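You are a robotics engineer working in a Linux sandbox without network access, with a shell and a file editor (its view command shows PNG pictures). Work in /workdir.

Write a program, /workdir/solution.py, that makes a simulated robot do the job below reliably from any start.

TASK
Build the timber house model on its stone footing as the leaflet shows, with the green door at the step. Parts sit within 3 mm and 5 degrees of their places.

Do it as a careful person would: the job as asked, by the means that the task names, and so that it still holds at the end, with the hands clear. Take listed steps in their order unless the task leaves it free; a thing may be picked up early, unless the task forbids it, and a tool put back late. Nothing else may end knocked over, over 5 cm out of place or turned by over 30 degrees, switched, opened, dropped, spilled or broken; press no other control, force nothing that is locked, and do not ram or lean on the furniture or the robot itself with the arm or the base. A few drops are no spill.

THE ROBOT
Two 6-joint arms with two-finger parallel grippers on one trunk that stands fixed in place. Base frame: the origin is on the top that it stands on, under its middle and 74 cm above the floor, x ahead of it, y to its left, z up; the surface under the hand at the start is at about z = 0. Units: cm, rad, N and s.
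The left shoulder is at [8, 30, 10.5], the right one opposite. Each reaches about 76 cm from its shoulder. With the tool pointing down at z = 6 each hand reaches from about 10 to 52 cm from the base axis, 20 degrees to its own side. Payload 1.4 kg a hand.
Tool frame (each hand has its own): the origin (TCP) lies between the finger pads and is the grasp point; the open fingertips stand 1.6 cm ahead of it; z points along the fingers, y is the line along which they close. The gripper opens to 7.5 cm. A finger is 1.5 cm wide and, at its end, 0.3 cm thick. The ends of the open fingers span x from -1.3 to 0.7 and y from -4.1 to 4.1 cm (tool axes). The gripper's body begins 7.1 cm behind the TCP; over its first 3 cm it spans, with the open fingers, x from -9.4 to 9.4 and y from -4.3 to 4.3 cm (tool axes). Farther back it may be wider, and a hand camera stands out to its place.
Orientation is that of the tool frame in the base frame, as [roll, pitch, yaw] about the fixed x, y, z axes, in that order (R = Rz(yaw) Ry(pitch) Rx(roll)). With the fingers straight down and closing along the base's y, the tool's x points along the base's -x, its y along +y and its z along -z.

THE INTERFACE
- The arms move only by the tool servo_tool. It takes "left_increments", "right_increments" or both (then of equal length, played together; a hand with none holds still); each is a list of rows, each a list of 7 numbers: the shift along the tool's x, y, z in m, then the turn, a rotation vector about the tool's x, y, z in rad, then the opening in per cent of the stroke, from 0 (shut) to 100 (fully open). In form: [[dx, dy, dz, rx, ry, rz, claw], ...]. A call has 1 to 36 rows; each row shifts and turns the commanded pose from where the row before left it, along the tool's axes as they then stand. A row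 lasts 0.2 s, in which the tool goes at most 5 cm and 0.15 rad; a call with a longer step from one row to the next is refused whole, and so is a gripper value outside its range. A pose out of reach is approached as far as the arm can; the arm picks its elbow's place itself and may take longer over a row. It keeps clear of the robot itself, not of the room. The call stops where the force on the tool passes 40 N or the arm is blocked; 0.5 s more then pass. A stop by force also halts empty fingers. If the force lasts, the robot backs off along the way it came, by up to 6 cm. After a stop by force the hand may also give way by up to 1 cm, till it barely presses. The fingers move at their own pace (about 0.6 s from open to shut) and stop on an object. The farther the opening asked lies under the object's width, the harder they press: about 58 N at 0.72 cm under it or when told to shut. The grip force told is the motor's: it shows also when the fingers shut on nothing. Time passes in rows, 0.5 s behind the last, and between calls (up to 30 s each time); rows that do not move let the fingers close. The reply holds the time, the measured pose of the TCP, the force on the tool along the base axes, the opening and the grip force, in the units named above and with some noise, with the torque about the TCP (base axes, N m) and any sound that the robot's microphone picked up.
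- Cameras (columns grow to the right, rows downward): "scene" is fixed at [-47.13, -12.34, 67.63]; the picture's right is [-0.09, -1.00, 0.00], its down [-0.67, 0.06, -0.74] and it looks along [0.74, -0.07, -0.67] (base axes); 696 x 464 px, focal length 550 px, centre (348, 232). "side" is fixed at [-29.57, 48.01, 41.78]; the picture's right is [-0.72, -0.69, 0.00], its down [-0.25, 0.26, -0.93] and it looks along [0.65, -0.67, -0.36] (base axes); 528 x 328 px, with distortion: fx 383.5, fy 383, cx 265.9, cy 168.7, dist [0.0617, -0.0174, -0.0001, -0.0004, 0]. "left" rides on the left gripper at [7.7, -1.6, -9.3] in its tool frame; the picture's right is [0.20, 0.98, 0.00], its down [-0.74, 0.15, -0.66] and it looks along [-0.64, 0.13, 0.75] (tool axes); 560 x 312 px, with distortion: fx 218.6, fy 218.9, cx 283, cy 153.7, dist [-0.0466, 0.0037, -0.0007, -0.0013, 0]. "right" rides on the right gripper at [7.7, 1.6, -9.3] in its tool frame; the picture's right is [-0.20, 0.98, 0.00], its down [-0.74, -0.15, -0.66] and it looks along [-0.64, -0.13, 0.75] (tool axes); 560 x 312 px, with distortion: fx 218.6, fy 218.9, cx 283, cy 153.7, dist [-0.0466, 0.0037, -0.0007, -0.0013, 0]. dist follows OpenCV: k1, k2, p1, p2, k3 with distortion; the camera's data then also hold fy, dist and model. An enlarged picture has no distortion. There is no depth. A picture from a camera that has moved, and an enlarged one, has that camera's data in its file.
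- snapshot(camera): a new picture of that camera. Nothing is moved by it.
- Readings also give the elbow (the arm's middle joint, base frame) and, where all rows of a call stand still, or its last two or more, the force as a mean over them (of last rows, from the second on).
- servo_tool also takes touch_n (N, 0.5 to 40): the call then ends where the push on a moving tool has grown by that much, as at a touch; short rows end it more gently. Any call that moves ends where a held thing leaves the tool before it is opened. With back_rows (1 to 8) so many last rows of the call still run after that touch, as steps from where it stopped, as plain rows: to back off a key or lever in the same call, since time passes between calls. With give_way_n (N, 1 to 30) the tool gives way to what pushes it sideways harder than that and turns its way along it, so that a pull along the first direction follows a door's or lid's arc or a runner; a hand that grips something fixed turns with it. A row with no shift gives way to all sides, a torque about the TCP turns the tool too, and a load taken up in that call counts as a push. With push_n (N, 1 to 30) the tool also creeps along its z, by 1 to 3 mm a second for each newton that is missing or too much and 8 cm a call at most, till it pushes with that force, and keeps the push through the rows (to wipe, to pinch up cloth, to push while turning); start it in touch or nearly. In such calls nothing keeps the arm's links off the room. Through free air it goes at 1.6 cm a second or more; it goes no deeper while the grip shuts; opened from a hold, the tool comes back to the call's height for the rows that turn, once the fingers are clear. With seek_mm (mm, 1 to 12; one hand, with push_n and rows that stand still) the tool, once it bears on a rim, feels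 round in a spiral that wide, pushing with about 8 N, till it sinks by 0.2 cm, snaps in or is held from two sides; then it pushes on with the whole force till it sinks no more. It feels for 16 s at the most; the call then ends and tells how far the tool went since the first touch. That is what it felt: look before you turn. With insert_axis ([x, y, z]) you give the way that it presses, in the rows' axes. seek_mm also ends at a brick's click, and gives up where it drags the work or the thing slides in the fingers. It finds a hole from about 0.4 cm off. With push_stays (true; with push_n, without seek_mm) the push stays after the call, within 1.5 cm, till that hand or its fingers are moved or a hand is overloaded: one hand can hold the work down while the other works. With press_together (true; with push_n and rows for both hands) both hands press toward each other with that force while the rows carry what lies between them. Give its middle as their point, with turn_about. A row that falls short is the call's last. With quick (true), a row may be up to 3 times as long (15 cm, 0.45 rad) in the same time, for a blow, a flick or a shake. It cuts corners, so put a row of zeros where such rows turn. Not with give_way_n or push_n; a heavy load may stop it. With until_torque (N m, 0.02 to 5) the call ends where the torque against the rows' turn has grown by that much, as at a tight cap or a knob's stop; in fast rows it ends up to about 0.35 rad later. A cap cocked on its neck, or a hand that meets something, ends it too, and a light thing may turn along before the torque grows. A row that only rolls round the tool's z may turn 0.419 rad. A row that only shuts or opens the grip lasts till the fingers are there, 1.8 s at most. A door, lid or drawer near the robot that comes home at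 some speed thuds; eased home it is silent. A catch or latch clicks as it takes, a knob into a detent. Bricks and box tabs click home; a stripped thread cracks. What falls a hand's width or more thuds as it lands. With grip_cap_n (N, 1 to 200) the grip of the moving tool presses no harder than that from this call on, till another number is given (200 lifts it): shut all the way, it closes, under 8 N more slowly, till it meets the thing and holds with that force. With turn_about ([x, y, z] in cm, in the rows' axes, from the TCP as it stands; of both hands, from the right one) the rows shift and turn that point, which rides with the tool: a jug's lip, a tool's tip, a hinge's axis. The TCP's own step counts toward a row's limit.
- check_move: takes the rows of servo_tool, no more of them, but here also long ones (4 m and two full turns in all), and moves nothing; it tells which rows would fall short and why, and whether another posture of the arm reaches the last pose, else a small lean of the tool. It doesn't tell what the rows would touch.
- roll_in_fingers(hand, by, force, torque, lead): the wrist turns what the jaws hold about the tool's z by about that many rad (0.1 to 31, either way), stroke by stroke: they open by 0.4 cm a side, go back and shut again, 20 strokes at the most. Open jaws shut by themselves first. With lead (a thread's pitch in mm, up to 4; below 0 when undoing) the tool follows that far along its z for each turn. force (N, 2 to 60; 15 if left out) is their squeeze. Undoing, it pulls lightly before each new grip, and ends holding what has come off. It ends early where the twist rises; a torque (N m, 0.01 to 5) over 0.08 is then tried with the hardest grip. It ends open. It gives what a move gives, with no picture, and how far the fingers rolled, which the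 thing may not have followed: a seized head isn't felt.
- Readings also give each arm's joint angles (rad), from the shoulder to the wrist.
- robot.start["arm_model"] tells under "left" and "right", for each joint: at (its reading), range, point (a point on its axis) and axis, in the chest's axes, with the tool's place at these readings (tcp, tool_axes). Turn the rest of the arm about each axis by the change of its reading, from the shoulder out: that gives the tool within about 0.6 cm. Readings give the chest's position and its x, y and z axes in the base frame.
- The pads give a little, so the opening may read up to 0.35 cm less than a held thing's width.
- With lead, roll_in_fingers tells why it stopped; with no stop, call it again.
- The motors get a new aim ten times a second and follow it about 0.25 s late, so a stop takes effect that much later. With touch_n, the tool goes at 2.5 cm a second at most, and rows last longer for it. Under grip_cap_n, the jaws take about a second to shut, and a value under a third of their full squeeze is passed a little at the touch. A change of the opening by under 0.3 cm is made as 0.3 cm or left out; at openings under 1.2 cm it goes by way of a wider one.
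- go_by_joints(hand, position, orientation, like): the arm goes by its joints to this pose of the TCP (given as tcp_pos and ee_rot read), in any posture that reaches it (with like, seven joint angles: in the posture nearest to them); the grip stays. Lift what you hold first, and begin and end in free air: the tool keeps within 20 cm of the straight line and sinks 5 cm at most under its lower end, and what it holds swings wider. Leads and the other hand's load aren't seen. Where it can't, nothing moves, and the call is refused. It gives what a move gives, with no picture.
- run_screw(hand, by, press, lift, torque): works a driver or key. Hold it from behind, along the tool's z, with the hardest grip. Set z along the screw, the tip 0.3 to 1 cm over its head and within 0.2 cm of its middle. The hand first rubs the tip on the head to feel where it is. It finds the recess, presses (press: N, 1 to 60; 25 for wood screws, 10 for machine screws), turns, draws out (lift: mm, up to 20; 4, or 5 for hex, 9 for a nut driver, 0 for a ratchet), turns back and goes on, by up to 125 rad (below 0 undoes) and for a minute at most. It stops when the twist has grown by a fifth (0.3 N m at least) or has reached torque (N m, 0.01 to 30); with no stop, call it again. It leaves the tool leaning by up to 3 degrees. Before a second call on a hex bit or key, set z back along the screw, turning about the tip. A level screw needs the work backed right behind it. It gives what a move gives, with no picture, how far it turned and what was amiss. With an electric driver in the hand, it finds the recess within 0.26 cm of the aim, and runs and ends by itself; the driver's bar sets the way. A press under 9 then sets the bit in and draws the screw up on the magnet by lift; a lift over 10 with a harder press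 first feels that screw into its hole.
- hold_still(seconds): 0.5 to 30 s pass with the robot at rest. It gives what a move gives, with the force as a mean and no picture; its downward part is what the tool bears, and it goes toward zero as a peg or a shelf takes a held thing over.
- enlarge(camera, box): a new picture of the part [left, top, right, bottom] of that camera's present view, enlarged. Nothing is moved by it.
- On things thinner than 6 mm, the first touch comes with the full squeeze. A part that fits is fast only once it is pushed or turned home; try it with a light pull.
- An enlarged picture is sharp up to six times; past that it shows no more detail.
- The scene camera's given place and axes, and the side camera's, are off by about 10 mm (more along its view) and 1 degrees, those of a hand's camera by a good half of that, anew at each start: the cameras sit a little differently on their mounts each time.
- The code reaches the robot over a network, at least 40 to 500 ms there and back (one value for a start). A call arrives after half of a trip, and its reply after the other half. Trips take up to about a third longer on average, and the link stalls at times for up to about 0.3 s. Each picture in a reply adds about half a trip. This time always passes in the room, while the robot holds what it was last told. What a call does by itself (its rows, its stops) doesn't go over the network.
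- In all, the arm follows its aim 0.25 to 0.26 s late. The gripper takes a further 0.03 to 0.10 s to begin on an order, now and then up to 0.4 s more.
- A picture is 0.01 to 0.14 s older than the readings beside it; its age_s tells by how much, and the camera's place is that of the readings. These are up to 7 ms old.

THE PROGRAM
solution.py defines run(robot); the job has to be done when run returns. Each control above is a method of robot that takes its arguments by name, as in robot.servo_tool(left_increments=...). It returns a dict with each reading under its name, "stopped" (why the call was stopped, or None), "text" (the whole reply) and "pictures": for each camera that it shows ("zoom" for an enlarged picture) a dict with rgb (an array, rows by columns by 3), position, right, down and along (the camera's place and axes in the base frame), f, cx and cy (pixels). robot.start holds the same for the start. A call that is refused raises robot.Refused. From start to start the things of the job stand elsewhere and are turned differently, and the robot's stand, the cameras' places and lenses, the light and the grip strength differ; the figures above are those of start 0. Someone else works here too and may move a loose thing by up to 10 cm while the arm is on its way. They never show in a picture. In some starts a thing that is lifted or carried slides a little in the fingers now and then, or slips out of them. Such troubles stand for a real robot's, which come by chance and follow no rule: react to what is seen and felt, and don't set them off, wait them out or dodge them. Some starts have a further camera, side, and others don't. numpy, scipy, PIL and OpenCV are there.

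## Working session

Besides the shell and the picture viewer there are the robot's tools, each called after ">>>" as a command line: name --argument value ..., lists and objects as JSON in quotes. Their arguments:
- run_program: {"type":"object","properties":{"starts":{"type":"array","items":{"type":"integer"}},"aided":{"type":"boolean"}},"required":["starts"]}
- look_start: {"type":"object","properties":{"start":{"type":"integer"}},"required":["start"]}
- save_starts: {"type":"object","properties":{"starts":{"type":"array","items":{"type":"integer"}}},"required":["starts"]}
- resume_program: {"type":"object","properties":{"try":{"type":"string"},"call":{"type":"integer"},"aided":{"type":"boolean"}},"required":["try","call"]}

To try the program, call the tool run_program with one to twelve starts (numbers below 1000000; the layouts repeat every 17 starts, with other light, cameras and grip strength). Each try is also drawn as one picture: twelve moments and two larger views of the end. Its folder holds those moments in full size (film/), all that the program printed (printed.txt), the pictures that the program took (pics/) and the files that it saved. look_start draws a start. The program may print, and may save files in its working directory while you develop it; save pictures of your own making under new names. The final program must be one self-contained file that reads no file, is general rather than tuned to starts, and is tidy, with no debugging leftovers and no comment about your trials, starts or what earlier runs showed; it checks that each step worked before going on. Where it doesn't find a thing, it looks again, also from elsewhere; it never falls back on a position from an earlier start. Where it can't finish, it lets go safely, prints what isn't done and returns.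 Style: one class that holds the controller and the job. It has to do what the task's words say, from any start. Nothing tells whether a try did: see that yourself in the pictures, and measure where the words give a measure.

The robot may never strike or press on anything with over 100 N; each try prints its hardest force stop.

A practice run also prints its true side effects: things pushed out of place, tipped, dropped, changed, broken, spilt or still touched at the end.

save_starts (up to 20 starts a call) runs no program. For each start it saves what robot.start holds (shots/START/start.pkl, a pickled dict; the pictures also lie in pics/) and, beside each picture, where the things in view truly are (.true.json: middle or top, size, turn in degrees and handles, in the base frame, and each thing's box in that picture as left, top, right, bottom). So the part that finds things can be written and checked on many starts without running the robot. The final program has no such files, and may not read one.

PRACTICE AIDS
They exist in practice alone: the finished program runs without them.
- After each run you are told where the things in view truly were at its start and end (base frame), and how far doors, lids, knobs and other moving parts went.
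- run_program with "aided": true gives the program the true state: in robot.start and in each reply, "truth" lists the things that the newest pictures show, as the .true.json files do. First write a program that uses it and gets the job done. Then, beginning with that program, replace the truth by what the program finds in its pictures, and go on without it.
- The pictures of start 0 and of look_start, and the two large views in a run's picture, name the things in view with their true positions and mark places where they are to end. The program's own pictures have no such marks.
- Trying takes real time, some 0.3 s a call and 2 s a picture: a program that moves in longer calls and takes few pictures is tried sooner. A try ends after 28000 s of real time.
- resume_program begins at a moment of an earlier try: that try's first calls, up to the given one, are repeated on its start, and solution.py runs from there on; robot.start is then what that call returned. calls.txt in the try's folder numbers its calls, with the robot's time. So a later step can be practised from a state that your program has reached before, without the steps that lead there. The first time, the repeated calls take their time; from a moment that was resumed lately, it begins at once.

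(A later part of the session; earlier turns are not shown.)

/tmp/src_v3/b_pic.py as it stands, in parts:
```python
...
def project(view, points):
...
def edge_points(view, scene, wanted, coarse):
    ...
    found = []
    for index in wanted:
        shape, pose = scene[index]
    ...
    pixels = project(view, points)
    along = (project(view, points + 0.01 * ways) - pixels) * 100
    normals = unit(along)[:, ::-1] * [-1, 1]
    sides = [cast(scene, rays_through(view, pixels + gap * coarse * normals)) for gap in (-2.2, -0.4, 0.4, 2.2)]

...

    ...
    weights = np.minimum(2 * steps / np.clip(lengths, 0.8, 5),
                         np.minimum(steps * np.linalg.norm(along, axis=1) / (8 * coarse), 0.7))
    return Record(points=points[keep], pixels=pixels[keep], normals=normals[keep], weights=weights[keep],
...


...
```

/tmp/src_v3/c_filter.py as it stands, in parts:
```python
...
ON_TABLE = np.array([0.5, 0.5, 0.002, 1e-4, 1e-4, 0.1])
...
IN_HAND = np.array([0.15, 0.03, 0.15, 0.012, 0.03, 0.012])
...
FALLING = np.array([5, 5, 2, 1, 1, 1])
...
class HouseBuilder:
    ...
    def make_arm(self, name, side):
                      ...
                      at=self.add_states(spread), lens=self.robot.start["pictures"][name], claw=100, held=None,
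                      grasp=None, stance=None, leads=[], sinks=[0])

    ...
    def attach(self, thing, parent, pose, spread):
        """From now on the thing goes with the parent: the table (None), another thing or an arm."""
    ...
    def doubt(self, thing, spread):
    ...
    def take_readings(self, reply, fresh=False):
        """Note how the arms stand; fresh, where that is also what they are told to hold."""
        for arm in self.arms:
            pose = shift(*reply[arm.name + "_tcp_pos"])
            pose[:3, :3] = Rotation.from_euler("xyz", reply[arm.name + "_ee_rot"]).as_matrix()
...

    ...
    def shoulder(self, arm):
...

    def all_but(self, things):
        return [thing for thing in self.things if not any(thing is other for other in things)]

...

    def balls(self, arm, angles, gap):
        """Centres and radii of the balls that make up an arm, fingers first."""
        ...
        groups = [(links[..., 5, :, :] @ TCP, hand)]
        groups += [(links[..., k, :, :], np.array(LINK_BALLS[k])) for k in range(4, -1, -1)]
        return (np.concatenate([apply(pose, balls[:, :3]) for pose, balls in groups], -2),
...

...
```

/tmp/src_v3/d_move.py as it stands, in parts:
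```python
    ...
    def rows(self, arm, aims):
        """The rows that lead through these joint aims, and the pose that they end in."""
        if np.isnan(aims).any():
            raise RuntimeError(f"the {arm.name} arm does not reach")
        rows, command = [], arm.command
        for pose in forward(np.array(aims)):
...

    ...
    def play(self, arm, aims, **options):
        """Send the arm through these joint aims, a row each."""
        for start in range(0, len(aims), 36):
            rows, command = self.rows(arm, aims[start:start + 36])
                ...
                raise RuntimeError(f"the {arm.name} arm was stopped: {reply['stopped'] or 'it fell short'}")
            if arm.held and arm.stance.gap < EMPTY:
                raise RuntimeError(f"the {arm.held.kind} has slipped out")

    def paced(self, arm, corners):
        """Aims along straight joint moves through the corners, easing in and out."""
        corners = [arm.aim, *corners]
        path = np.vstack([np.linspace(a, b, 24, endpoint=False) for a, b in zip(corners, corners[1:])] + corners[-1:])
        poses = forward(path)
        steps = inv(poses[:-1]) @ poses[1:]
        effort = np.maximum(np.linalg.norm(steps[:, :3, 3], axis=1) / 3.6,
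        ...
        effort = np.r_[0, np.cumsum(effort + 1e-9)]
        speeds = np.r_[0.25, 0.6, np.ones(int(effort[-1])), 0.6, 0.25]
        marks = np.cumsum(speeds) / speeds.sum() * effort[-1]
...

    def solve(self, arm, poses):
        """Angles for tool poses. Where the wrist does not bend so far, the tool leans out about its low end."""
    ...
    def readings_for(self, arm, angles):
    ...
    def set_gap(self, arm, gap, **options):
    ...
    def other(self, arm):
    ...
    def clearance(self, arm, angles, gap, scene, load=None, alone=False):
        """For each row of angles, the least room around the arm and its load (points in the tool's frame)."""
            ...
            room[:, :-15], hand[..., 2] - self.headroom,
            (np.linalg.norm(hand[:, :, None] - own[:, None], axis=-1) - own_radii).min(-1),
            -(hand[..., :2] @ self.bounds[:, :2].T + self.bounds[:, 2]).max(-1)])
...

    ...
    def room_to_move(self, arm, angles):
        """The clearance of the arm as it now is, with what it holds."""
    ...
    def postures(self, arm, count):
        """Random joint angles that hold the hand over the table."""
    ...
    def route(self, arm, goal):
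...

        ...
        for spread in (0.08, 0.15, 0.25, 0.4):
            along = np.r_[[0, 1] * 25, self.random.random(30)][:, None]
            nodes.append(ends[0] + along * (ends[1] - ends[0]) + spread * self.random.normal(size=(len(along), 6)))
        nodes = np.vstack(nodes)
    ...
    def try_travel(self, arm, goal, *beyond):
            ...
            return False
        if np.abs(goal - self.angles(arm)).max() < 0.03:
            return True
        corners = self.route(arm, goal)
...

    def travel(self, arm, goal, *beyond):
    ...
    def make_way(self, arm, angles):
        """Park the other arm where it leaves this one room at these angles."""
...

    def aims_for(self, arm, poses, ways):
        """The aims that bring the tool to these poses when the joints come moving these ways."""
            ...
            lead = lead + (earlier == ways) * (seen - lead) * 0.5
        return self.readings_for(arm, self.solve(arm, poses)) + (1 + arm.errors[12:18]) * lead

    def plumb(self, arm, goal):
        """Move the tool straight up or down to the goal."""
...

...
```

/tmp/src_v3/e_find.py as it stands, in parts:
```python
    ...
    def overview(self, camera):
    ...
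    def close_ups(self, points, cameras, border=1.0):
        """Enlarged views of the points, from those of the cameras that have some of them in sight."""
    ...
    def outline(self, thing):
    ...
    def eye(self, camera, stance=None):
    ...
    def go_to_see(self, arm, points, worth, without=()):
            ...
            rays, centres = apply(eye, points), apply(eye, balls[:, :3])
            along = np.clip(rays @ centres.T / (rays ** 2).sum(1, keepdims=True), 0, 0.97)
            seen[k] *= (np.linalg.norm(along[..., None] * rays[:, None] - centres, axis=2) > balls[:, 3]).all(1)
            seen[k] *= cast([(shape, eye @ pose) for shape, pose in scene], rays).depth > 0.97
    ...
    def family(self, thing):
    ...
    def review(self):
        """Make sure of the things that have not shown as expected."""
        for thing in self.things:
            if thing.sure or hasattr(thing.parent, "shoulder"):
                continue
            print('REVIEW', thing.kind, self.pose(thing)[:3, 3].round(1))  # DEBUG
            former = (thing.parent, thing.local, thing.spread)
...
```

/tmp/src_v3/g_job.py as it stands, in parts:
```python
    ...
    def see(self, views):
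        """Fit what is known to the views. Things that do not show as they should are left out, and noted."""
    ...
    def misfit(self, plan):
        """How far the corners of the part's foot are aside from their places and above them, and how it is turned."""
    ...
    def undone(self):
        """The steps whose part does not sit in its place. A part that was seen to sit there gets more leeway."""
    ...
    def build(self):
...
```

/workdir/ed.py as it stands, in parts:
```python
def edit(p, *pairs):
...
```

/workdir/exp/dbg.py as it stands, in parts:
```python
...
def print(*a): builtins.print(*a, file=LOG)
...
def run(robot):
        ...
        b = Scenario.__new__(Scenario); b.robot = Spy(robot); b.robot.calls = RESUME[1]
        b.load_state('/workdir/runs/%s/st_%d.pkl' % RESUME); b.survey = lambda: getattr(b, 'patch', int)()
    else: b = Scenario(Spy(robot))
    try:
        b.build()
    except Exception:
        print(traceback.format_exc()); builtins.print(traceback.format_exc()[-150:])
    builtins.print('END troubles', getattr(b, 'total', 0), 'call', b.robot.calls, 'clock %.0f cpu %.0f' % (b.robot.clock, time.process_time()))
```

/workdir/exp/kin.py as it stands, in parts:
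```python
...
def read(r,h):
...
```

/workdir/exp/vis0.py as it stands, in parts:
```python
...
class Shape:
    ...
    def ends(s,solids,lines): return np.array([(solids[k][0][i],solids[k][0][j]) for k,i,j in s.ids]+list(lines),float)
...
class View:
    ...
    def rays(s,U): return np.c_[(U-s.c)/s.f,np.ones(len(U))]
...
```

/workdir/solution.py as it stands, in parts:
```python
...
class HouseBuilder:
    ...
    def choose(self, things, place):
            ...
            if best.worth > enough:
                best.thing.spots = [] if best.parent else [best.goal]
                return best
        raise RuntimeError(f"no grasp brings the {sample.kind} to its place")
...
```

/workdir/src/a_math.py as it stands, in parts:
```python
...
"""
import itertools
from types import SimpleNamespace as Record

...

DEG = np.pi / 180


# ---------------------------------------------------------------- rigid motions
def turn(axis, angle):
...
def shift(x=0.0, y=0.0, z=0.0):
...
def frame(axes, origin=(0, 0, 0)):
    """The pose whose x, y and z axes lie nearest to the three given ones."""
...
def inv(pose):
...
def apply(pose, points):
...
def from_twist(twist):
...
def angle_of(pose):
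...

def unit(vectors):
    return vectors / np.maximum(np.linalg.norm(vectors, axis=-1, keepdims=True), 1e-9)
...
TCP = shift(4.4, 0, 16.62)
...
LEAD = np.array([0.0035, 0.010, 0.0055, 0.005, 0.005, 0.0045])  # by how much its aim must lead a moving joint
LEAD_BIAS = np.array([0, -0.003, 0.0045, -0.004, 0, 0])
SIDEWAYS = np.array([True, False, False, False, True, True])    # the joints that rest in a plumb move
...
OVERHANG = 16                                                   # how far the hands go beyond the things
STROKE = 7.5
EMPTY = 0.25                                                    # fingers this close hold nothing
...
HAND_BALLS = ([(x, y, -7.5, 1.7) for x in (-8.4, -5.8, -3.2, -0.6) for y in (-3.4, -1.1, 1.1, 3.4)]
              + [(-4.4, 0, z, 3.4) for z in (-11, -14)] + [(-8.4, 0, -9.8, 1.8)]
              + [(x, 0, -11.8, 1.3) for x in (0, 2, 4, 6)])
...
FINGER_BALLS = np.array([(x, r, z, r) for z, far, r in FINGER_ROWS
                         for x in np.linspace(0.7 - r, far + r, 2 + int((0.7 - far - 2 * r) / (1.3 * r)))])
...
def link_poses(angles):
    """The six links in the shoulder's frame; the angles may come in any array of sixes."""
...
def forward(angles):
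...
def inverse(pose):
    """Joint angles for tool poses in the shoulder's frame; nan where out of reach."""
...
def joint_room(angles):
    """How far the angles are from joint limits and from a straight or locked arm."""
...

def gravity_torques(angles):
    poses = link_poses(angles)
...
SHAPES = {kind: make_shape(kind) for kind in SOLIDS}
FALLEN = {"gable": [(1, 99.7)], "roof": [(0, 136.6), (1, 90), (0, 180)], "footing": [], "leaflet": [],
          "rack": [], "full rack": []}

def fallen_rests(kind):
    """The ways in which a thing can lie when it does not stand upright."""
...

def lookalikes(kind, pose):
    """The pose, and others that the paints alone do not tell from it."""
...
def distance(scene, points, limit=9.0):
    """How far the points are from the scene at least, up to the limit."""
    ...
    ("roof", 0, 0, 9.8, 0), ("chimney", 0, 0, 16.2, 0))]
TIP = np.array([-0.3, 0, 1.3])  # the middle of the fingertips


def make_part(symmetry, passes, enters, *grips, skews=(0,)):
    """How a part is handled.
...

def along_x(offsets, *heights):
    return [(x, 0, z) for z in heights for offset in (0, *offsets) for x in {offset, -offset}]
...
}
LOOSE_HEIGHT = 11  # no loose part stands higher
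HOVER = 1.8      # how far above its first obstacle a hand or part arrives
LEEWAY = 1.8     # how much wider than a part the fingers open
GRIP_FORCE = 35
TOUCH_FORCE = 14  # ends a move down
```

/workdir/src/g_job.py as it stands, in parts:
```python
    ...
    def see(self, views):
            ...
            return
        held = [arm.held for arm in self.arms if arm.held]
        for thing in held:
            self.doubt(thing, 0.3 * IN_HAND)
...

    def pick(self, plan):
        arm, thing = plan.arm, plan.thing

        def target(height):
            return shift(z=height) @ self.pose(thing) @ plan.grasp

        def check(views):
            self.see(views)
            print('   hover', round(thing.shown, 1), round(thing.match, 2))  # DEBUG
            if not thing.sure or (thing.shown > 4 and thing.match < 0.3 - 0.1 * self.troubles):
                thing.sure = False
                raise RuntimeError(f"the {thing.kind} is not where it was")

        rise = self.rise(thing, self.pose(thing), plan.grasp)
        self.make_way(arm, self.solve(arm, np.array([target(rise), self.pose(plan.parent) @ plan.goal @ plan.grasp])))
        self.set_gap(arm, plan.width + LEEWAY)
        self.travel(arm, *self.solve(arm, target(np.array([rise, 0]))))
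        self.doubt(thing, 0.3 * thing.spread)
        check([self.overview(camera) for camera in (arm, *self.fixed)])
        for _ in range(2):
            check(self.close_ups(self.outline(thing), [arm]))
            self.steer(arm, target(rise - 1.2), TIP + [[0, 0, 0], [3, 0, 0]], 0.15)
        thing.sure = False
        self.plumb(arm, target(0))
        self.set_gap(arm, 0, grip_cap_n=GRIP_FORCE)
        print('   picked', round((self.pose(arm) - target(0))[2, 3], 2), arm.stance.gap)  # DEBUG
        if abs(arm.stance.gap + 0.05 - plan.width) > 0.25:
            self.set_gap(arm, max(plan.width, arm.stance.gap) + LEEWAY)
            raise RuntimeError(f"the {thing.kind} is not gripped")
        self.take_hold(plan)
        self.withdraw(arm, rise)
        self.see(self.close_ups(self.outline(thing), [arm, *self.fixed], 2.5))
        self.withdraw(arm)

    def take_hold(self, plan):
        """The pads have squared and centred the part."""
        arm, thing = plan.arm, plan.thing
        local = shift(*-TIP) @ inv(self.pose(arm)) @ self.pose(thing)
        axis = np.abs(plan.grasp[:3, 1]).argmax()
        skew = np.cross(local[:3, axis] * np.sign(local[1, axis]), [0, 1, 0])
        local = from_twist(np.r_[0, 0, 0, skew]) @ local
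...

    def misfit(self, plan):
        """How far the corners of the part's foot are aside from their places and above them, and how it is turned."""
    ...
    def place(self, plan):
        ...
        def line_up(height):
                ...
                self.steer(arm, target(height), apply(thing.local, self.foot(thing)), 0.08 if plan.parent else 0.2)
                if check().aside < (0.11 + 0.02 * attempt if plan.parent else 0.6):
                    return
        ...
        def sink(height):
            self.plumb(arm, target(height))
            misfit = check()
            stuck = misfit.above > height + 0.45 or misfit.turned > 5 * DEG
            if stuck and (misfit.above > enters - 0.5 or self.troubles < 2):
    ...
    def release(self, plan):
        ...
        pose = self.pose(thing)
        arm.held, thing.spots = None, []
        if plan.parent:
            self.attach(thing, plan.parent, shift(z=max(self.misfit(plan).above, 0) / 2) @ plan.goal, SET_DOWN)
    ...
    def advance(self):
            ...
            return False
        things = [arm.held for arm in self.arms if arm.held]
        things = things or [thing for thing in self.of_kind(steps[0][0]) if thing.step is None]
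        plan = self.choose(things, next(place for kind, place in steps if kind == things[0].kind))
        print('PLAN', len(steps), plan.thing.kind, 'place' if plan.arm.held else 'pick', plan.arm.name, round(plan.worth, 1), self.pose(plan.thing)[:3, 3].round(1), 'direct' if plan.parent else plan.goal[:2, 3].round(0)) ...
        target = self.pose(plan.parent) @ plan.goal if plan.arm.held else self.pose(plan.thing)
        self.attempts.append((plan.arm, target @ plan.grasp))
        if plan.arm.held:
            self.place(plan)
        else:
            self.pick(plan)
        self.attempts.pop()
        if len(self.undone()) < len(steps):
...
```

```bash
cd /workdir && cat > /tmp/e.py <<'EOF'
import sys; sys.path.insert(0,'/workdir')
from ed import edit
edit('/workdir/src/a_math.py',
("import itertools\n","import contextlib\nimport itertools\n"),
("DEG = np.pi / 180\n","DEG = np.pi / 180\nUP = np.array([0.0, 0.0, 1.0])\n"),
("""def gravity_torques(angles):""",'''def efforts(path):
    """How many rows each step along a path of joint angles takes at an even pace."""
    poses = forward(path)
    steps = inv(poses[:-1]) @ poses[1:]
    return np.maximum(np.linalg.norm(steps[:, :3, 3], axis=1) / 3.6, angle_of(steps) / 0.12)


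def gravity_torques(angles):'''),
("""def unit(vectors):""",'''def along(ways, lengths):
    """Shifts by these lengths along these ways."""
    return shift(*np.moveaxis(np.asarray(lengths)[..., None] * ways, -1, 0))


def unit(vectors):'''),
(("def fallen_rests(kind):","def lookalikes"),'''def resting(shape, turned):
    """The thing turned about its middle and laid on the table at the origin."""
    pose = turned @ shift(*-shape.middle)
    return shift(z=-apply(pose, shape.corners)[:, 2].min()) @ pose


def fallen_rests(kind):
    """The ways in which a thing can lie when it does not stand upright."""
    return [resting(SHAPES[kind], turn(axis, angle * DEG)) for axis, angle in FALLEN.get(kind, [(0, 90)])]


'''),
(("def make_part(","LOOSE_HEIGHT"),'''ACROSS_X, ACROSS_Y, ACROSS_Z = turn(2, np.pi / 2), np.eye(4), turn(0, np.pi / 2)


def make_part(symmetry, passes, enters, grips, makeshifts=()):
    """How a part is handled.

    It looks the same so many times in a turn. Coming down to its place, it passes the top of what is
    around it at one height and enters its fit at another. Each grip gives a frame whose y is the line
    along which the fingers close, the width there, places for the fingertips, the best first, and skews
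    that closing the fingers will undo. Makeshift grips only serve to pick up a part that has fallen over.
    """
    grasps = []
    for number, (closing, width, places, *skews) in enumerate([*grips, *makeshifts]):
        for place, skew, flip, tilt in itertools.product(places, (0, *skews), (0, 180), np.arange(48) * 7.5 * DEG):
            corner = 0.55 * abs(np.sin(tilt)) * (1 if np.cos(tilt) < 0.2 else -1)
            pose = shift(*place) @ closing @ shift(z=corner) @ turn(2, (flip + skew) * DEG) @ turn(1, tilt)
            drawback = 0.08 * np.linalg.norm(np.subtract(place, places[0])) + 0.1 * abs(skew)
            grasps.append((pose @ shift(*-TIP), closing[:3, 1], width, drawback, number < len(grips) and not skew))
    poses, normals, widths, drawbacks, firm = map(np.array, zip(*grasps))
    return Record(turns=turn(2, np.arange(symmetry) * 2 * np.pi / symmetry), passes=passes, enters=enters,
                  grasps=poses, normals=normals, widths=widths, drawbacks=drawbacks, firm=firm)


def along_x(offsets, *heights, across=(0,)):
    return [(x, y, z) for z in heights for offset in offsets for x in {offset, -offset} for y in across]


def wall_part(offset, edge_offset):
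    return make_part(2, 8.6, 6.6, [(ACROSS_Y, 0.6, along_x([0, offset], 4.2, 2.75))],
                     [(ACROSS_Z, 6.5, along_x([0, edge_offset], 3.25, across=(-0.12, 0.12)))])


PARTS = {
    "post": make_part(1, 1.2, 1.2, [(closing, 2, along_x([0], 4.8, 6)) for closing in (ACROSS_X, ACROSS_Y)]),
    "end wall": wall_part(1, 2.2),
    "window wall": wall_part(2.5, 3),
    "door wall": wall_part(2.5, 3),
    "plate": make_part(2, 2, 2, [(ACROSS_Y, 1.97, along_x([0, 2, 4], 0.5))], [(ACROSS_Z, 1, along_x([0, 4], 0.5))]),
    "gable": make_part(2, 1, 1, [(ACROSS_X, 0.8, [(0, y, 2.35) for y in (0, -1.2, 1.2)])],
                       [(ACROSS_Z @ ACROSS_Y if False else ACROSS_X @ ACROSS_Z, 1.2,
                         [(x, y, 0.6) for y in (0, -3.5, 3.5) for x in (-0.82, 0.82)])]),
    "ridge beam": make_part(2, 1.9, 1.9, [(ACROSS_Y, 1.2, along_x([0, 2, 4], 0.8))],
                            [(ACROSS_Z, 2, along_x([2.5, 4.5], 1))]),
    "roof": make_part(2, 7.85, 2.9, [(ACROSS_Y, 1.8, along_x([0, 2.5, 5], 5.55), -15, 15)],
                      [(turn(0, 55 * DEG * side), 0.52, along_x([0, 5.5], 1.7, across=[5.15 * side]))
                       for side in (-1, 1)]),
    "chimney": make_part(4, 1.4, 1.4, [(closing, 2.2, along_x([0], 1, 1.5)) for closing in (ACROSS_X, ACROSS_Y)]),
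}
'''.replace("ACROSS_Z @ ACROSS_Y if False else ","")),
("TIP = np.array([-0.3, 0, 1.3])  # the middle of the fingertips\n\n\n","TIP = np.array([-0.3, 0, 1.3])  # the middle of the fingertips\n"),
("TOUCH_FORCE = 14  # ends a move down","TOUCH_FORCE = 14  # ends a move down\nSLANTS = (0, 1.7)  # how far aside a hand may set out, for each cm above a grasp\nDETOUR = 12  # what a change of grasp costs, against the ease of grasps"),
)
edit('/workdir/src/b_pic.py',
("""    along = (project(view, points + 0.01 * ways) - pixels) * 100
    normals = unit(along)[:, ::-1] * [-1, 1]""","""    runs = (project(view, points + 0.01 * ways) - pixels) * 100
    normals = unit(runs)[:, ::-1] * [-1, 1]"""),
("np.linalg.norm(along, axis=1) / (8","np.linalg.norm(runs, axis=1) / (8"))
edit('/workdir/src/c_filter.py',
("grasp=None, stance=None, leads=[], sinks=[0])","grasp=None, stance=None, leads=[], sinks=[0], way=UP)"),
(("    def balls(self, arm, angles, gap):","        groups += ["),'''    def hand_balls(self, arm, gap):
        lens = arm.mount @ from_twist(arm.errors[-6:]) @ [0, 0, -1.2, 1]
        finger = FINGER_BALLS + [0, gap / 2, 0, 0]
        return np.vstack([finger, finger * [1, -1, 1, 1], [*lens[:3], 2.1], HAND_BALLS])

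    def balls(self, arm, angles, gap):
        """Centres and radii of the balls that make up an arm, fingers first."""
        links = self.shoulder(arm) @ link_poses(angles)
        groups = [(links[..., 5, :, :] @ TCP, self.hand_balls(arm, gap))]
'''))
edit('/workdir/src/d_move.py',
("""        if np.isnan(aims).any():
            raise RuntimeError(f"the {arm.name} arm does not reach")
        rows, command = [], arm.command""","""        rows, command = [], arm.command"""),
("""        \"\"\"Send the arm through these joint aims, a row each.\"\"\"
""","""        \"\"\"Send the arm through these joint aims, a row each where that is not too long.\"\"\"
        path = np.vstack([arm.aim, aims])
        if np.isnan(path).any():
            raise RuntimeError(f"the {arm.name} arm does not reach")
        aims = np.vstack([np.linspace(a, b, 2 + int(effort / 1.15))[1:]
                          for a, b, effort in zip(path, path[1:], efforts(path))])
"""),
(("        poses = forward(path)\n","        speeds = "),"        effort = np.r_[0, np.cumsum(efforts(path) + 1e-9)]\n"),
("            (np.linalg.norm(hand[:, :, None] - own[:, None], axis=-1) - own_radii).min(-1),","            (np.linalg.norm(hand[:, :, None] - own[:, None], axis=-1) - own_radii).min(-1) - 0.7,"),
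("            along = np.r_[[0, 1] * 25, self.random.random(30)][:, None]\n            nodes.append(ends[0] + along * (ends[1] - ends[0]) + spread * self.random.normal(size=(len(along), 6)))",
 "            shares = np.r_[[0, 1] * 25, self.random.random(30)][:, None]\n            nodes.append(ends[0] + shares * (ends[1] - ends[0]) + spread * self.random.normal(size=(len(shares), 6)))"),
("""        if np.abs(goal - self.angles(arm)).max() < 0.03:
            return True""","""        arm.way = UP
        if np.abs(goal - self.angles(arm)).max() < 0.03:
            return True"""),
(("    def plumb(self, arm, goal):",None),'''    def slide(self, arm, goal):
        """Move the tool straight along its way, in or out, to the goal."""
        height = (self.pose(arm) - goal)[:3, 3] @ arm.way
        shares = np.linspace(0, 1, 4 + int(abs(height) / 0.7))
        line = along(arm.way, height * (1 - shares) ** 1.3) @ goal
        senses = np.sign(np.gradient(self.solve(arm, line), axis=0))
        aims = np.where(SIDEWAYS & (arm.way[2] == 1), arm.aim, self.aims_for(arm, line, senses))[1:]
        self.play(arm, aims, **({"touch_n": TOUCH_FORCE} if height > 0 else {}))

    def withdraw(self, arm, least=0):
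        """Draw the hand straight out along its way by so much at least, and on till it is clear of things."""
        poses = along(arm.way, least + np.arange(16)) @ self.pose(arm)
        angles = self.solve(arm, poses)
        angles = angles[np.minimum.accumulate(joint_room(self.readings_for(arm, angles))) > -0.05]
        best = 0
        if len(angles):
            room = np.minimum(self.room_to_move(arm, angles), 1.5)
            best = np.argmax(room - 0.02 * np.arange(len(room)) - 9 * (np.minimum.accumulate(room) < room[0] - 0.5))
        if least + best:
            self.slide(arm, poses[best])

    def steer(self, arm, goal, points, tolerance):
        """Come along the hand's way onto the goal, anew till the points (tool frame) are in line with their places.

        The joints stick, so small corrections fail; each joint backs off and comes again from the same side.
        """
        wanted, idle = self.solve(arm, goal), SIDEWAYS & (arm.way[2] == 1)
        climb = self.solve(arm, along(arm.way, 1.2) @ goal) - wanted
        if np.isnan(climb).any():
            raise RuntimeError(f"the {arm.name} arm does not reach")
        senses = np.where(idle, 1, -np.sign(climb))
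        climb = np.where(idle, 0, -senses * np.maximum(np.abs(climb), 3.5 * LEAD))

        def miss(joints):
            tools = self.shoulder(arm) @ forward(np.array([np.where(joints, self.angles(arm), wanted), wanted]))
            offsets = np.subtract(*apply(tools, points))
            return np.linalg.norm(offsets - 0.7 * np.outer(offsets @ arm.way, arm.way), axis=1).max()

        for attempt in range(6):
            if arm.leads and miss(True) < tolerance * (1 + 0.15 * attempt):
                break
            again = idle & [not arm.leads or miss(joint) > 0.4 * tolerance for joint in np.eye(6, dtype=bool)]
            aim = np.where(idle & ~again, arm.aim, self.aims_for(arm, goal, senses))
            back = again * 4 * LEAD
            if np.abs(aim - arm.aim).max() < 0.05:
                rows = [np.where(idle, arm.aim, aim + climb)]
            else:
                rows = list(self.paced(arm, [aim + climb - back]))
            rows += [aim + climb - back * share for share in ((1, 1, 0.5, 0.2, 0) if again.any() else (0,))]
            rows += [aim + climb * share for share in (0.7, 0.4, 0.2, 0.07, 0)]
            self.play(arm, rows)
            arm.leads.append((senses * (again | ~idle), arm.aim - arm.stance.read))
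        if miss(True) > 1:
            raise RuntimeError(f"the {arm.name} arm does not get there")
        print('      steered', round(miss(True),2), ((self.angles(arm)-wanted)*1000).round(0))  # DEBUG
'''),
(("    def aims_for(self, arm, poses, ways):","        return self.readings_for(arm, self.solve(arm, poses)) + "),'''    def aims_for(self, arm, poses, senses):
        """The aims that bring the tool to these poses when the joints come turning in these senses."""
        lead = LEAD_BIAS + senses * LEAD
        for earlier, seen in arm.leads[-4:]:
            lead = lead + (earlier == senses) * (seen - lead) * 0.5
'''),
)
edit('/workdir/src/e_find.py',
("""            along = np.clip(rays @ centres.T / (rays ** 2).sum(1, keepdims=True), 0, 0.97)
            seen[k] *= (np.linalg.norm(along[..., None] * rays[:, None] - centres, axis=2) > balls[:, 3]).all(1)""",
"""            shares = np.clip(rays @ centres.T / (rays ** 2).sum(1, keepdims=True), 0, 0.97)
            seen[k] *= (np.linalg.norm(shares[..., None] * rays[:, None] - centres, axis=2) > balls[:, 3]).all(1)"""),
("""        \"\"\"Make sure of the things that have not shown as expected.\"\"\"
        for thing in self.things:
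            if thing.sure or hasattr(thing.parent, "shoulder"):
                continue
""","""        \"\"\"Make sure of the things that have not shown as expected; with a part in hand, only of the house.\"\"\"
        for thing in self.family(self.things[0]) if self.held() else self.things:
            if thing.sure:
                continue
"""),
)
edit('/workdir/src/c_filter.py',("    def all_but(self, things):","""    def held(self):
        return [arm.held for arm in self.arms if arm.held]

    def all_but(self, things):"""))
EOF
python3 /tmp/e.py
cat > src/f_plan.py <<'EOF'

    # ------------------------------------------------------------ choosing grasps

    def rise(self, thing, pose, tools, ways):
        """How far out along their ways from these tool poses the fingers are clear of the thing at this pose."""
        tips = (tools @ [*TIP, 1])[..., :3]
        return np.maximum((ways @ apply(pose, thing.shape.corners).T).max(-1) - (tips * ways).sum(-1) + HOVER, 3.5)

    def grasps(self, thing):
        """The ways to hold a thing; where it is held, that one as it truly is."""
        poses = PARTS[thing.kind].grasps.copy()
        for arm in self.arms:
            if arm.held is thing:
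                poses[arm.grasp] = inv(thing.local)
        return poses

    def ease(self, arm, thing, pose, slant=0, fitting=False):
        """For each grasp, how easily the arm comes straight to the thing at this pose; -inf where it can't.

        Fitting, the thing comes down with the hand into its place on the house.
        """
        part, tools = PARTS[thing.kind], pose @ self.grasps(thing)
        worth, level = np.full(len(tools), -np.inf), np.abs(tools[:, 2, 1])
        suits = part.firm | (not fitting) | ((np.arange(len(tools)) == arm.grasp) & (arm.held is thing))
        usable = np.flatnonzero((level < 0.75) & (tools[:, 2, 2] < 0.1) & suits)
        usable = usable[joint_room(inverse(inv(self.shoulder(arm)) @ tools[usable])) > -0.1]
        if not len(usable):
            return worth
        tools = tools[usable]
        ways = UP if fitting else way_out(tools, slant)
        top = np.maximum(self.rise(thing, pose, tools, ways), fitting * (part.passes + HOVER))
        heights = np.linspace(0, 1, 4)[:, None] * top
        heights[1] = part.enters + 0.4 if fitting else 1.5
        angles = self.solve(arm, along(ways, heights) @ tools)
        lean = np.linalg.norm((self.shoulder(arm) @ forward(angles) - tools)[..., :3, :3], axis=(2, 3)) / np.sqrt(2)
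        room = joint_room(self.readings_for(arm, angles)).min(0)
        reached = (room > 0.02) & (lean[:2].max(0) < 0.02) & (lean[3] < 0.35)
        scene = self.scene([thing]) + [(thing.shape, pose)]
        clear = np.zeros(len(tools))
        for width in set(part.widths[usable[reached]]):
            some = reached & (part.widths[usable] == width)
            clear[some] = self.clearance(arm, angles[:, some].reshape(-1, 6), min(width + LEEWAY, STROKE), scene,
                                         alone=True).reshape(4, -1).min(0)
        clear[(clear > 0.05) & ~part.firm[usable]] += 0.2  # makeshift grips are meant to graze
        reach = np.linalg.norm(tools[:, :2, 3] - arm.shoulder[:2, 3], axis=1)
        merit = (np.interp(clear, [0.05, 0.3, 0.9], [-12, 0.6, 1.8]) + np.interp(room, [0.02, 0.035, 0.2], [-5, 0.2, 1])
                 - 3 * lean[3] - 1.5 * tools[:, 2, 2] - 0.01 * reach - 2 * level[usable] - slant)
        for earlier in [tool for mover, tool in self.attempts if mover is arm]:
            off = inv(earlier) @ tools
            merit -= 3 * np.exp(-(np.linalg.norm(off[:, :3, 3], axis=1) / 5) ** 2 - (angle_of(off) / 0.45) ** 2)
        worth[usable] = np.where(clear > 0.05, merit, -np.inf)
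        return worth - part.drawbacks

    def eases(self, thing, pose, **options):
        return np.array([self.ease(arm, thing, pose, **options) for arm in self.arms])

    def slants(self, thing):
        return SLANTS[:1] if thing.parent else SLANTS

    def picks(self, thing):
        """The same for taking the thing from where it is; in a hand, it has its grasp."""
        if not any(held is thing for held in self.held()):
            return np.max([self.eases(thing, self.pose(thing), slant=slant) for slant in self.slants(thing)], axis=0)
        indices = np.arange(len(PARTS[thing.kind].grasps))
        return np.where([(indices == arm.grasp) & (arm.held is thing) for arm in self.arms], 0, -np.inf)

    def make_plan(self, thing, worths, parent=None, goal=None):
        """The best of the worths by arm and grasp, to bring the thing to the goal in the parent's frame."""
        arm, index = np.unravel_index(worths.argmax(), worths.shape)
        return Record(thing=thing, arm=self.arms[arm], index=index, grasp=self.grasps(thing)[index], taker=None,
                      width=PARTS[thing.kind].widths[index], parent=parent, goal=goal, worth=worths.max())

    def free_spots(self, thing, count):
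        """Poses for a thing on free parts of the table: upright, or on the side that is down now."""
        sides = [*turn(0, np.arange(4) * np.pi / 2), *turn(1, np.array([1, 3]) * np.pi / 2)]
        rests = [np.eye(4), resting(thing.shape, max(sides, key=lambda side: side[2] @ self.pose(thing)[2]))]
        x, y, yaw = self.random.uniform([0, -50, 0], [55, 50, 2 * np.pi], (40 * count, 3)).T
        spots = shift(x, y) @ turn(2, yaw) @ np.resize(rests, (len(x), 4, 4))
        points = apply(spots, thing.shape.skin[::3])
        inside = (points[..., :2] @ self.bounds[:, :2].T + self.bounds[:, 2] < -OVERHANG).all((1, 2))
        near = np.abs(np.hypot(x - 6, 30 - np.abs(y)) - 33) < 13
        spots, points = spots[inside & near], points[inside & near]
        to_mast = np.linalg.norm(points[..., :2], axis=-1).min(1) - 8
        room = np.minimum(distance(self.scene([thing]), points).min(1), to_mast)
        return spots[np.argsort(-np.minimum(room, 5) + self.random.random(len(room)))][:count]

    def stopovers(self, thing, pick, fit, count):
        """Plans to set the thing down where it can be taken anew, once or twice over."""
        spots = [*self.free_spots(thing, count), *thing.spots]
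        stops = np.array([self.eases(thing, spot) for spot in spots])
        if thing.kind.endswith("wall"):  # a wall stands badly by itself
            stops -= DETOUR / 2
        onward = (stops + fit).max((1, 2))
        further = np.array([((stops + stop).max((1, 2)) + onward).max() for stop in stops]) - DETOUR
        return [self.make_plan(thing, pick + stop + rest - DETOUR, None, spot)
                for spot, stop, rest in zip(spots, stops, np.maximum(onward, further))]

    def handovers(self, thing, pick, fit, count):
        """Plans to pass the thing to the other hand, which may in turn pass it back."""
        part, grasps = PARTS[thing.kind], self.grasps(thing)
        rankings = [*pick, *fit, *[np.where(part.firm, 0, -np.inf)] * 2]
        some = np.unique([np.argsort(3 * self.random.random(len(grasps)) - worth)[:count] for worth in rankings])
        hands = np.array([self.hand_balls(self.arms[0], min(width + LEEWAY, STROKE)) for width in part.widths[some]])
        centres, radii = apply(grasps[some], hands[..., :3]), hands[0, :, 3]
        apart = np.array([((cdist(hand, centres.reshape(-1, 3)) - radii[:, None]).min(0).reshape(len(some), -1)
                           - radii).min(1) for hand in centres])
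        room = (distance([(thing.shape, np.eye(4))], centres) - radii).min(1)
        diverging = grasps[some, :3, 2] @ grasps[some, :3, 2].T < 0.6
        passing = np.where((apart > 0.4) & diverging & (room > 0.25) & part.firm[some],
                           2 * np.minimum(apart, 1.5) - DETOUR, -np.inf)
        value = fit[:, some]
        value = np.maximum(value, (passing + value[::-1, None]).max(2))
        worths = pick[:, some, None] + passing + value[::-1, None]
        plans = []
        for flat in np.argsort(self.random.random(worths.size) - worths.ravel())[:count // 2]:
            side, gives, takes = np.unravel_index(flat, worths.shape)
            if np.isfinite(worths[side, gives, takes]):
                chosen = np.full((2, *pick.shape), -np.inf)
                chosen[0, side, some[gives]] = chosen[1, 1 - side, some[takes]] = worths[side, gives, takes]
                plan, taker = (self.make_plan(thing, worth) for worth in chosen)
                merit, plan.goal = self.meeting(plan, taker)
                plan.taker, plan.worth = taker, plan.worth + merit
                plans.append(plan)
        return plans

    def meeting(self, giver, taker):
        """(merit, pose) of a place in the air where two arms hold a thing at once; best low over the bare table."""
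        thing, scene = giver.thing, self.scene([giver.thing])
        poses = self.shoulder(giver.arm) @ forward(self.postures(giver.arm, 8000)) @ inv(giver.grasp)
        poses = poses[(poses @ taker.grasp)[:, 2, 2] < 0.1]
        angles = [inverse(inv(self.shoulder(plan.arm)) @ poses @ plan.grasp @ shift(z=[[0], [-8]]))
                  for plan in (giver, taker)]
        room = joint_room(np.array(angles)).min((0, 1))
        best = np.argsort(0.004 * poses[:, 2, 3] - np.minimum(room, 0.2))[:60]
        best = best[room[best] > 0.08]
        if not len(best):
            return -np.inf, None
        points = apply(poses[best], thing.shape.skin[::2])
        clear = np.minimum(distance(scene, points), points[..., 2]).min(1)
        bodies = []
        for plan, own in zip((giver, taker), angles):
            around = self.clearance(plan.arm, own[:, best].reshape(-1, 6), STROKE, scene, alone=True)
            clear = np.minimum(clear, around.reshape(2, -1).min(0))
            centres, radii = self.balls(plan.arm, own[0, best], 0)
            bodies.append(centres)
        gaps = np.linalg.norm(bodies[0][:, :, None] - bodies[1][:, None], axis=-1) - radii - radii[:, None]
        clear = np.minimum(clear, np.minimum(gaps[:, -17:].min((1, 2)), gaps[:, :, -17:].min((1, 2))) - 2)
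        below = distance(scene, points * [1, 1, 0]).min(1)
        merit = (np.where(clear > 1.5, 0.5 * np.minimum(clear, 3), -np.inf) + 5 * np.minimum(room[best], 0.2)
                 + 0.15 * np.minimum(below, 6) - 0.04 * poses[best, 2, 3])
        return merit.max(), poses[best[merit.argmax()]]

    def choose(self, things, place):
        """The next move that brings one of the things to its place, or to where it gets another grasp."""
        footing, kind = self.things[0], things[0].kind
        goals = place @ PARTS[kind].turns
        picks = [self.picks(thing) for thing in things]
        fits = [[self.eases(thing, self.pose(footing) @ goal, fitting=True) for goal in goals] for thing in things]
        plans = [self.make_plan(thing, pick + fit, footing, goal)
                 for thing, pick, own in zip(things, picks, fits) for fit, goal in zip(own, goals)]
        for detours, count, enough in ((None, 0, 0), (self.stopovers, 30, -3), (self.handovers, 20, -6),
                                       (self.stopovers, 100, -9), (self.handovers, 40, -np.inf)):
            for thing, pick, own in zip(things, picks, fits):
                if detours and np.isfinite(pick).any():
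                    plans += detours(thing, pick, np.max(own, axis=0), count)
            best = max(plans, key=lambda plan: plan.worth)
            if best.worth > enough:
                best.thing.spots = [] if best.parent or best.taker else [best.goal]
                return best
        raise RuntimeError(f"no grasp brings the {kind} to its place")
EOF
cat > /tmp/e.py <<'EOF'
import sys; sys.path.insert(0,'/workdir')
from ed import edit
edit('/workdir/src/a_math.py',
("def along_x(offsets",'''def way_out(tools, slant):
    """The ways by which tools leave their grasps: up across the closing line, and by the slant to the tool's back."""
    closing, back = tools[..., :3, 1], -tools[..., :3, 2]
    up = unit(UP - closing * np.where(np.abs(closing[..., 2:]) > 0.1, closing[..., 2:], 0))
    return unit(up + slant * unit(back - up * (back * up).sum(-1, keepdims=True)))


def along_x(offsets'''))
edit('/workdir/src/g_job.py',
("        held = [arm.held for arm in self.arms if arm.held]\n        for thing in held:","        held = self.held()\n        for thing in held:"),
(("    def pick(self, plan):","    def misfit("),'''    def pick(self, plan):
        arm, thing, pose = plan.arm, plan.thing, self.pose(plan.thing)
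        if self.held():
            way = -(pose @ plan.grasp)[:3, 2]
        else:
            slant = max(self.slants(thing), key=lambda slant: self.ease(arm, thing, pose, slant)[plan.index])
            way = way_out(pose @ plan.grasp, slant)
        rise = self.rise(thing, pose, pose @ plan.grasp, way)

        def target(height):
            return along(way, height) @ self.pose(thing) @ plan.grasp

        def check(views):
            self.see(views)
            print('   hover', round(thing.shown, 1), round(thing.match, 2))  # DEBUG
            if not thing.sure or (thing.shown > 4 and thing.match < 0.3 - 0.1 * self.troubles):
                thing.sure = False
                raise RuntimeError(f"the {thing.kind} is not where it was")

        if not self.held():
            self.make_way(arm, self.solve(arm, np.array([target(rise), self.pose(plan.parent) @ plan.goal @ plan.grasp])))
            for member in [thing] + [other for other in self.things if other is thing.parent]:
                self.doubt(member, 0.3 * member.spread)
        self.set_gap(arm, plan.width + LEEWAY)
        self.travel(arm, *self.solve(arm, target([rise, 0])))
        arm.way = way
        check([self.overview(camera) for camera in (arm, *self.fixed)])
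        for _ in range(2):
            check(self.close_ups(self.outline(thing), [arm]))
            self.steer(arm, target(rise - 1.2), TIP + [[0, 0, 0], [3, 0, 0]], 0.15)
        thing.sure = False
        self.slide(arm, target(0))
        self.set_gap(arm, 0, grip_cap_n=GRIP_FORCE)
        print('   picked', round((self.pose(arm) - target(0))[:3, 3] @ way, 2), arm.stance.gap, way)  # DEBUG
        if abs(arm.stance.gap + 0.05 - plan.width) > 0.25:
            self.set_gap(arm, max(plan.width, arm.stance.gap) + LEEWAY)
            raise RuntimeError(f"the {thing.kind} is not gripped")
        self.take_hold(plan)
        giver = self.other(arm)
        if giver.held:
            giver.way = -self.pose(giver)[:3, 2]
            self.let_go(giver)
        else:
            self.withdraw(arm, rise)
        self.see(self.close_ups(self.outline(thing), [arm, *self.fixed], 2.5))
        self.withdraw(arm)

    def take_hold(self, plan):
        """The pads have squared and centred the part."""
        arm, thing = plan.arm, plan.thing
        local = shift(*-TIP) @ inv(self.pose(arm)) @ self.pose(thing)
        normal = local[:3, :3] @ PARTS[thing.kind].normals[plan.index]
        skew = np.cross(normal * np.sign(normal[1]), [0, 1, 0])
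        local = from_twist(np.r_[0, 0, 0, skew]) @ local
        local[1, 3] -= (local @ plan.grasp @ [*TIP, 1])[1]
        self.attach(thing, arm, shift(*TIP) @ local, IN_HAND + np.r_[0, 0, 0, 0.5 * np.abs(skew)])
        arm.held, arm.grasp, thing.sure, thing.step = thing, plan.index, True, None

    def let_go(self, arm):
        thing, arm.held = arm.held, None
        self.set_gap(arm, arm.stance.gap + LEEWAY)
        self.withdraw(arm, self.rise(thing, self.pose(thing), self.pose(arm), arm.way))

    def hand_over(self, plan):
        arm, thing = plan.arm, plan.thing
        angles = self.solve(arm, plan.goal @ inv(thing.local))
        self.make_way(arm, angles)
        self.travel(arm, angles)
        self.pick(plan.taker)

'''),
("self.plumb(arm, target(height))","self.slide(arm, target(height))"),
("                if check().aside < (0.11 + 0.02 * attempt if plan.parent else 0.6):","                misfit = check()\n                if misfit.aside < (0.11 + 0.02 * attempt if plan.parent else 0.6) + misfit.turned:"),
("        arm.held, thing.spots = None, []\n","        thing.spots = []\n"),
("""        self.set_gap(arm, plan.width + LEEWAY)
        self.withdraw(arm, self.rise(thing, pose, inv(pose) @ self.pose(arm)))
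""","        self.let_go(arm)\n"),
("""        things = [arm.held for arm in self.arms if arm.held]
        things = things or [thing""","""        things = self.held() or [thing"""),
("'direct' if plan.parent else plan.goal[:2, 3].round(0))","'direct' if plan.parent else plan.goal[:3, 3].round(0), 'HANDOVER' if plan.taker else '')"),
("""        if plan.arm.held:
            self.place(plan)
        else:
            self.pick(plan)
""","""        if not plan.arm.held:
            self.pick(plan)
        elif plan.taker:
            self.hand_over(plan)
        else:
            self.place(plan)
"""),
("""            if arm.held and arm.stance.gap < EMPTY:
                thing, arm.held = arm.held, None
                self.attach(thing, None, self.pose(thing), FALLING)
                thing.sure = False
""","""            if arm.held:
                thing = arm.held
                thing.sure = arm.stance.gap > EMPTY
                if not thing.sure:
                    self.attach(thing, None, self.pose(thing), FALLING)
                    arm.held = None
"""),
(("        for arm in self.arms:\n            self.make_way(arm, self.angles(arm))",None),'''
    def set_down(self):
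        """Put what a hand still holds on a free spot; failing that, lower it till it touches."""
        for thing in self.held():
            arm = thing.parent
            with contextlib.suppress(RuntimeError, self.robot.Refused):
                plans = [self.make_plan(thing, self.picks(thing) + self.eases(thing, spot), None, spot)
                         for spot in self.free_spots(thing, 40)]
                self.place(max(plans, key=lambda plan: plan.worth))
            if arm.held:
                arm.way = UP
                with contextlib.suppress(RuntimeError, self.robot.Refused):
                    self.slide(arm, shift(z=-self.outline(thing)[:, 2].min()) @ self.pose(arm))
                self.attach(thing, None, self.pose(thing), ON_TABLE)
                self.let_go(arm)

    def work(self):
        try:
            self.build()
        except (RuntimeError, self.robot.Refused) as trouble:
            print("Stopped:", trouble)
            for remedy in (self.recover, self.set_down):
                with contextlib.suppress(RuntimeError, self.robot.Refused):
                    remedy()
        for arm in self.arms:
            with contextlib.suppress(RuntimeError, self.robot.Refused):
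                self.make_way(arm, self.angles(arm))
        left = [kind for kind, _ in self.undone()]
        print("Not in place: " + ", ".join(left) if left else "The house is built.")
'''),
)
edit('/workdir/exp/dbg.py',("        b.build()\n","        b.work()\n"),
("    builtins.print('END troubles'","    builtins.print(open('log.txt').read().strip().split('\\n')[-1][:150], 'END troubles'"))
EOF
python3 /tmp/e.py; cat > exp/fin.py <<'EOF'


def run(robot):
    HouseBuilder(robot).work()
EOF
cat > mkfinal <<'EOF'
#!/bin/bash
cd /workdir; cat src/*.py exp/fin.py | grep -v '# DEBUG' > solution.py; python3 -m pyflakes solution.py; python3 -c "import ast;ast.parse(open('solution.py').read())"; awk 'length>120{print FILENAME": "FNR" "length}' solution.py
EOF
chmod +x mkfinal; ./mkfinal; grep -n "plumb\|\.square\|along\b" src/*.py | grep -v "along(" | cut -c1-170
```

```text
solution.py: 489 125
solution.py: 1255 138
solution.py: 1280 123
solution.py: 1352 121
solution.py: 1391 121
solution.py: 1792 122
src/a_math.py:74:    """The pose moved by a twist that is given along the base's axes, about the pose's origin."""
src/a_math.py:86:    """Shifts by these lengths along these ways."""
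src/a_math.py:104:SIDEWAYS = np.array([True, False, False, False, True, True])    # the joints that rest in a plumb move
src/a_math.py:184:    """How many rows each step along a path of joint angles takes at an even pace."""
src/a_math.py:298:    """The faces of a thing, and points along its edges."""
src/a_math.py:418:    along which the fingers close, the width there, places for the fingertips, the best first, and skews
src/c_filter.py:33:                mount=frame([picture[axis] for axis in ("right", "down", "along")], picture["position"]))
src/c_filter.py:51:        self.cov = block_diag(self.cov, np.diag(np.square(spread)))
src/c_filter.py:89:        self.cov[thing.at, thing.at] += np.diag(np.square(spread))
src/c_filter.py:129:        self.cov[rest, rest] += (1 - kept ** 2) * np.square(ARM_ERRORS[3][1])
src/c_filter.py:170:        """The spread along each axis of a point that moves with these slopes."""
src/c_filter.py:211:        """How points (camera frame) of things move in the picture along directions, for each filter number."""
src/d_move.py:39:        """Aims along straight joint moves through the corners, easing in and out."""
src/d_move.py:197:        """Move the tool straight along its way, in or out, to the goal."""
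src/d_move.py:206:        """Draw the hand straight out along its way by so much at least, and on till it is clear of things."""
src/d_move.py:218:        """Come along the hand's way onto the goal, anew till the points (tool frame) are in line with their places.
src/e_find.py:204:        """Gather which faces of a post are dark along their middle. Turns it to suit, and tells if it had to."""
src/f_plan.py:5:        """How far out along their ways from these tool poses the fingers are clear of the thing at this pose."""
python3.13: No module named pyflakes
```

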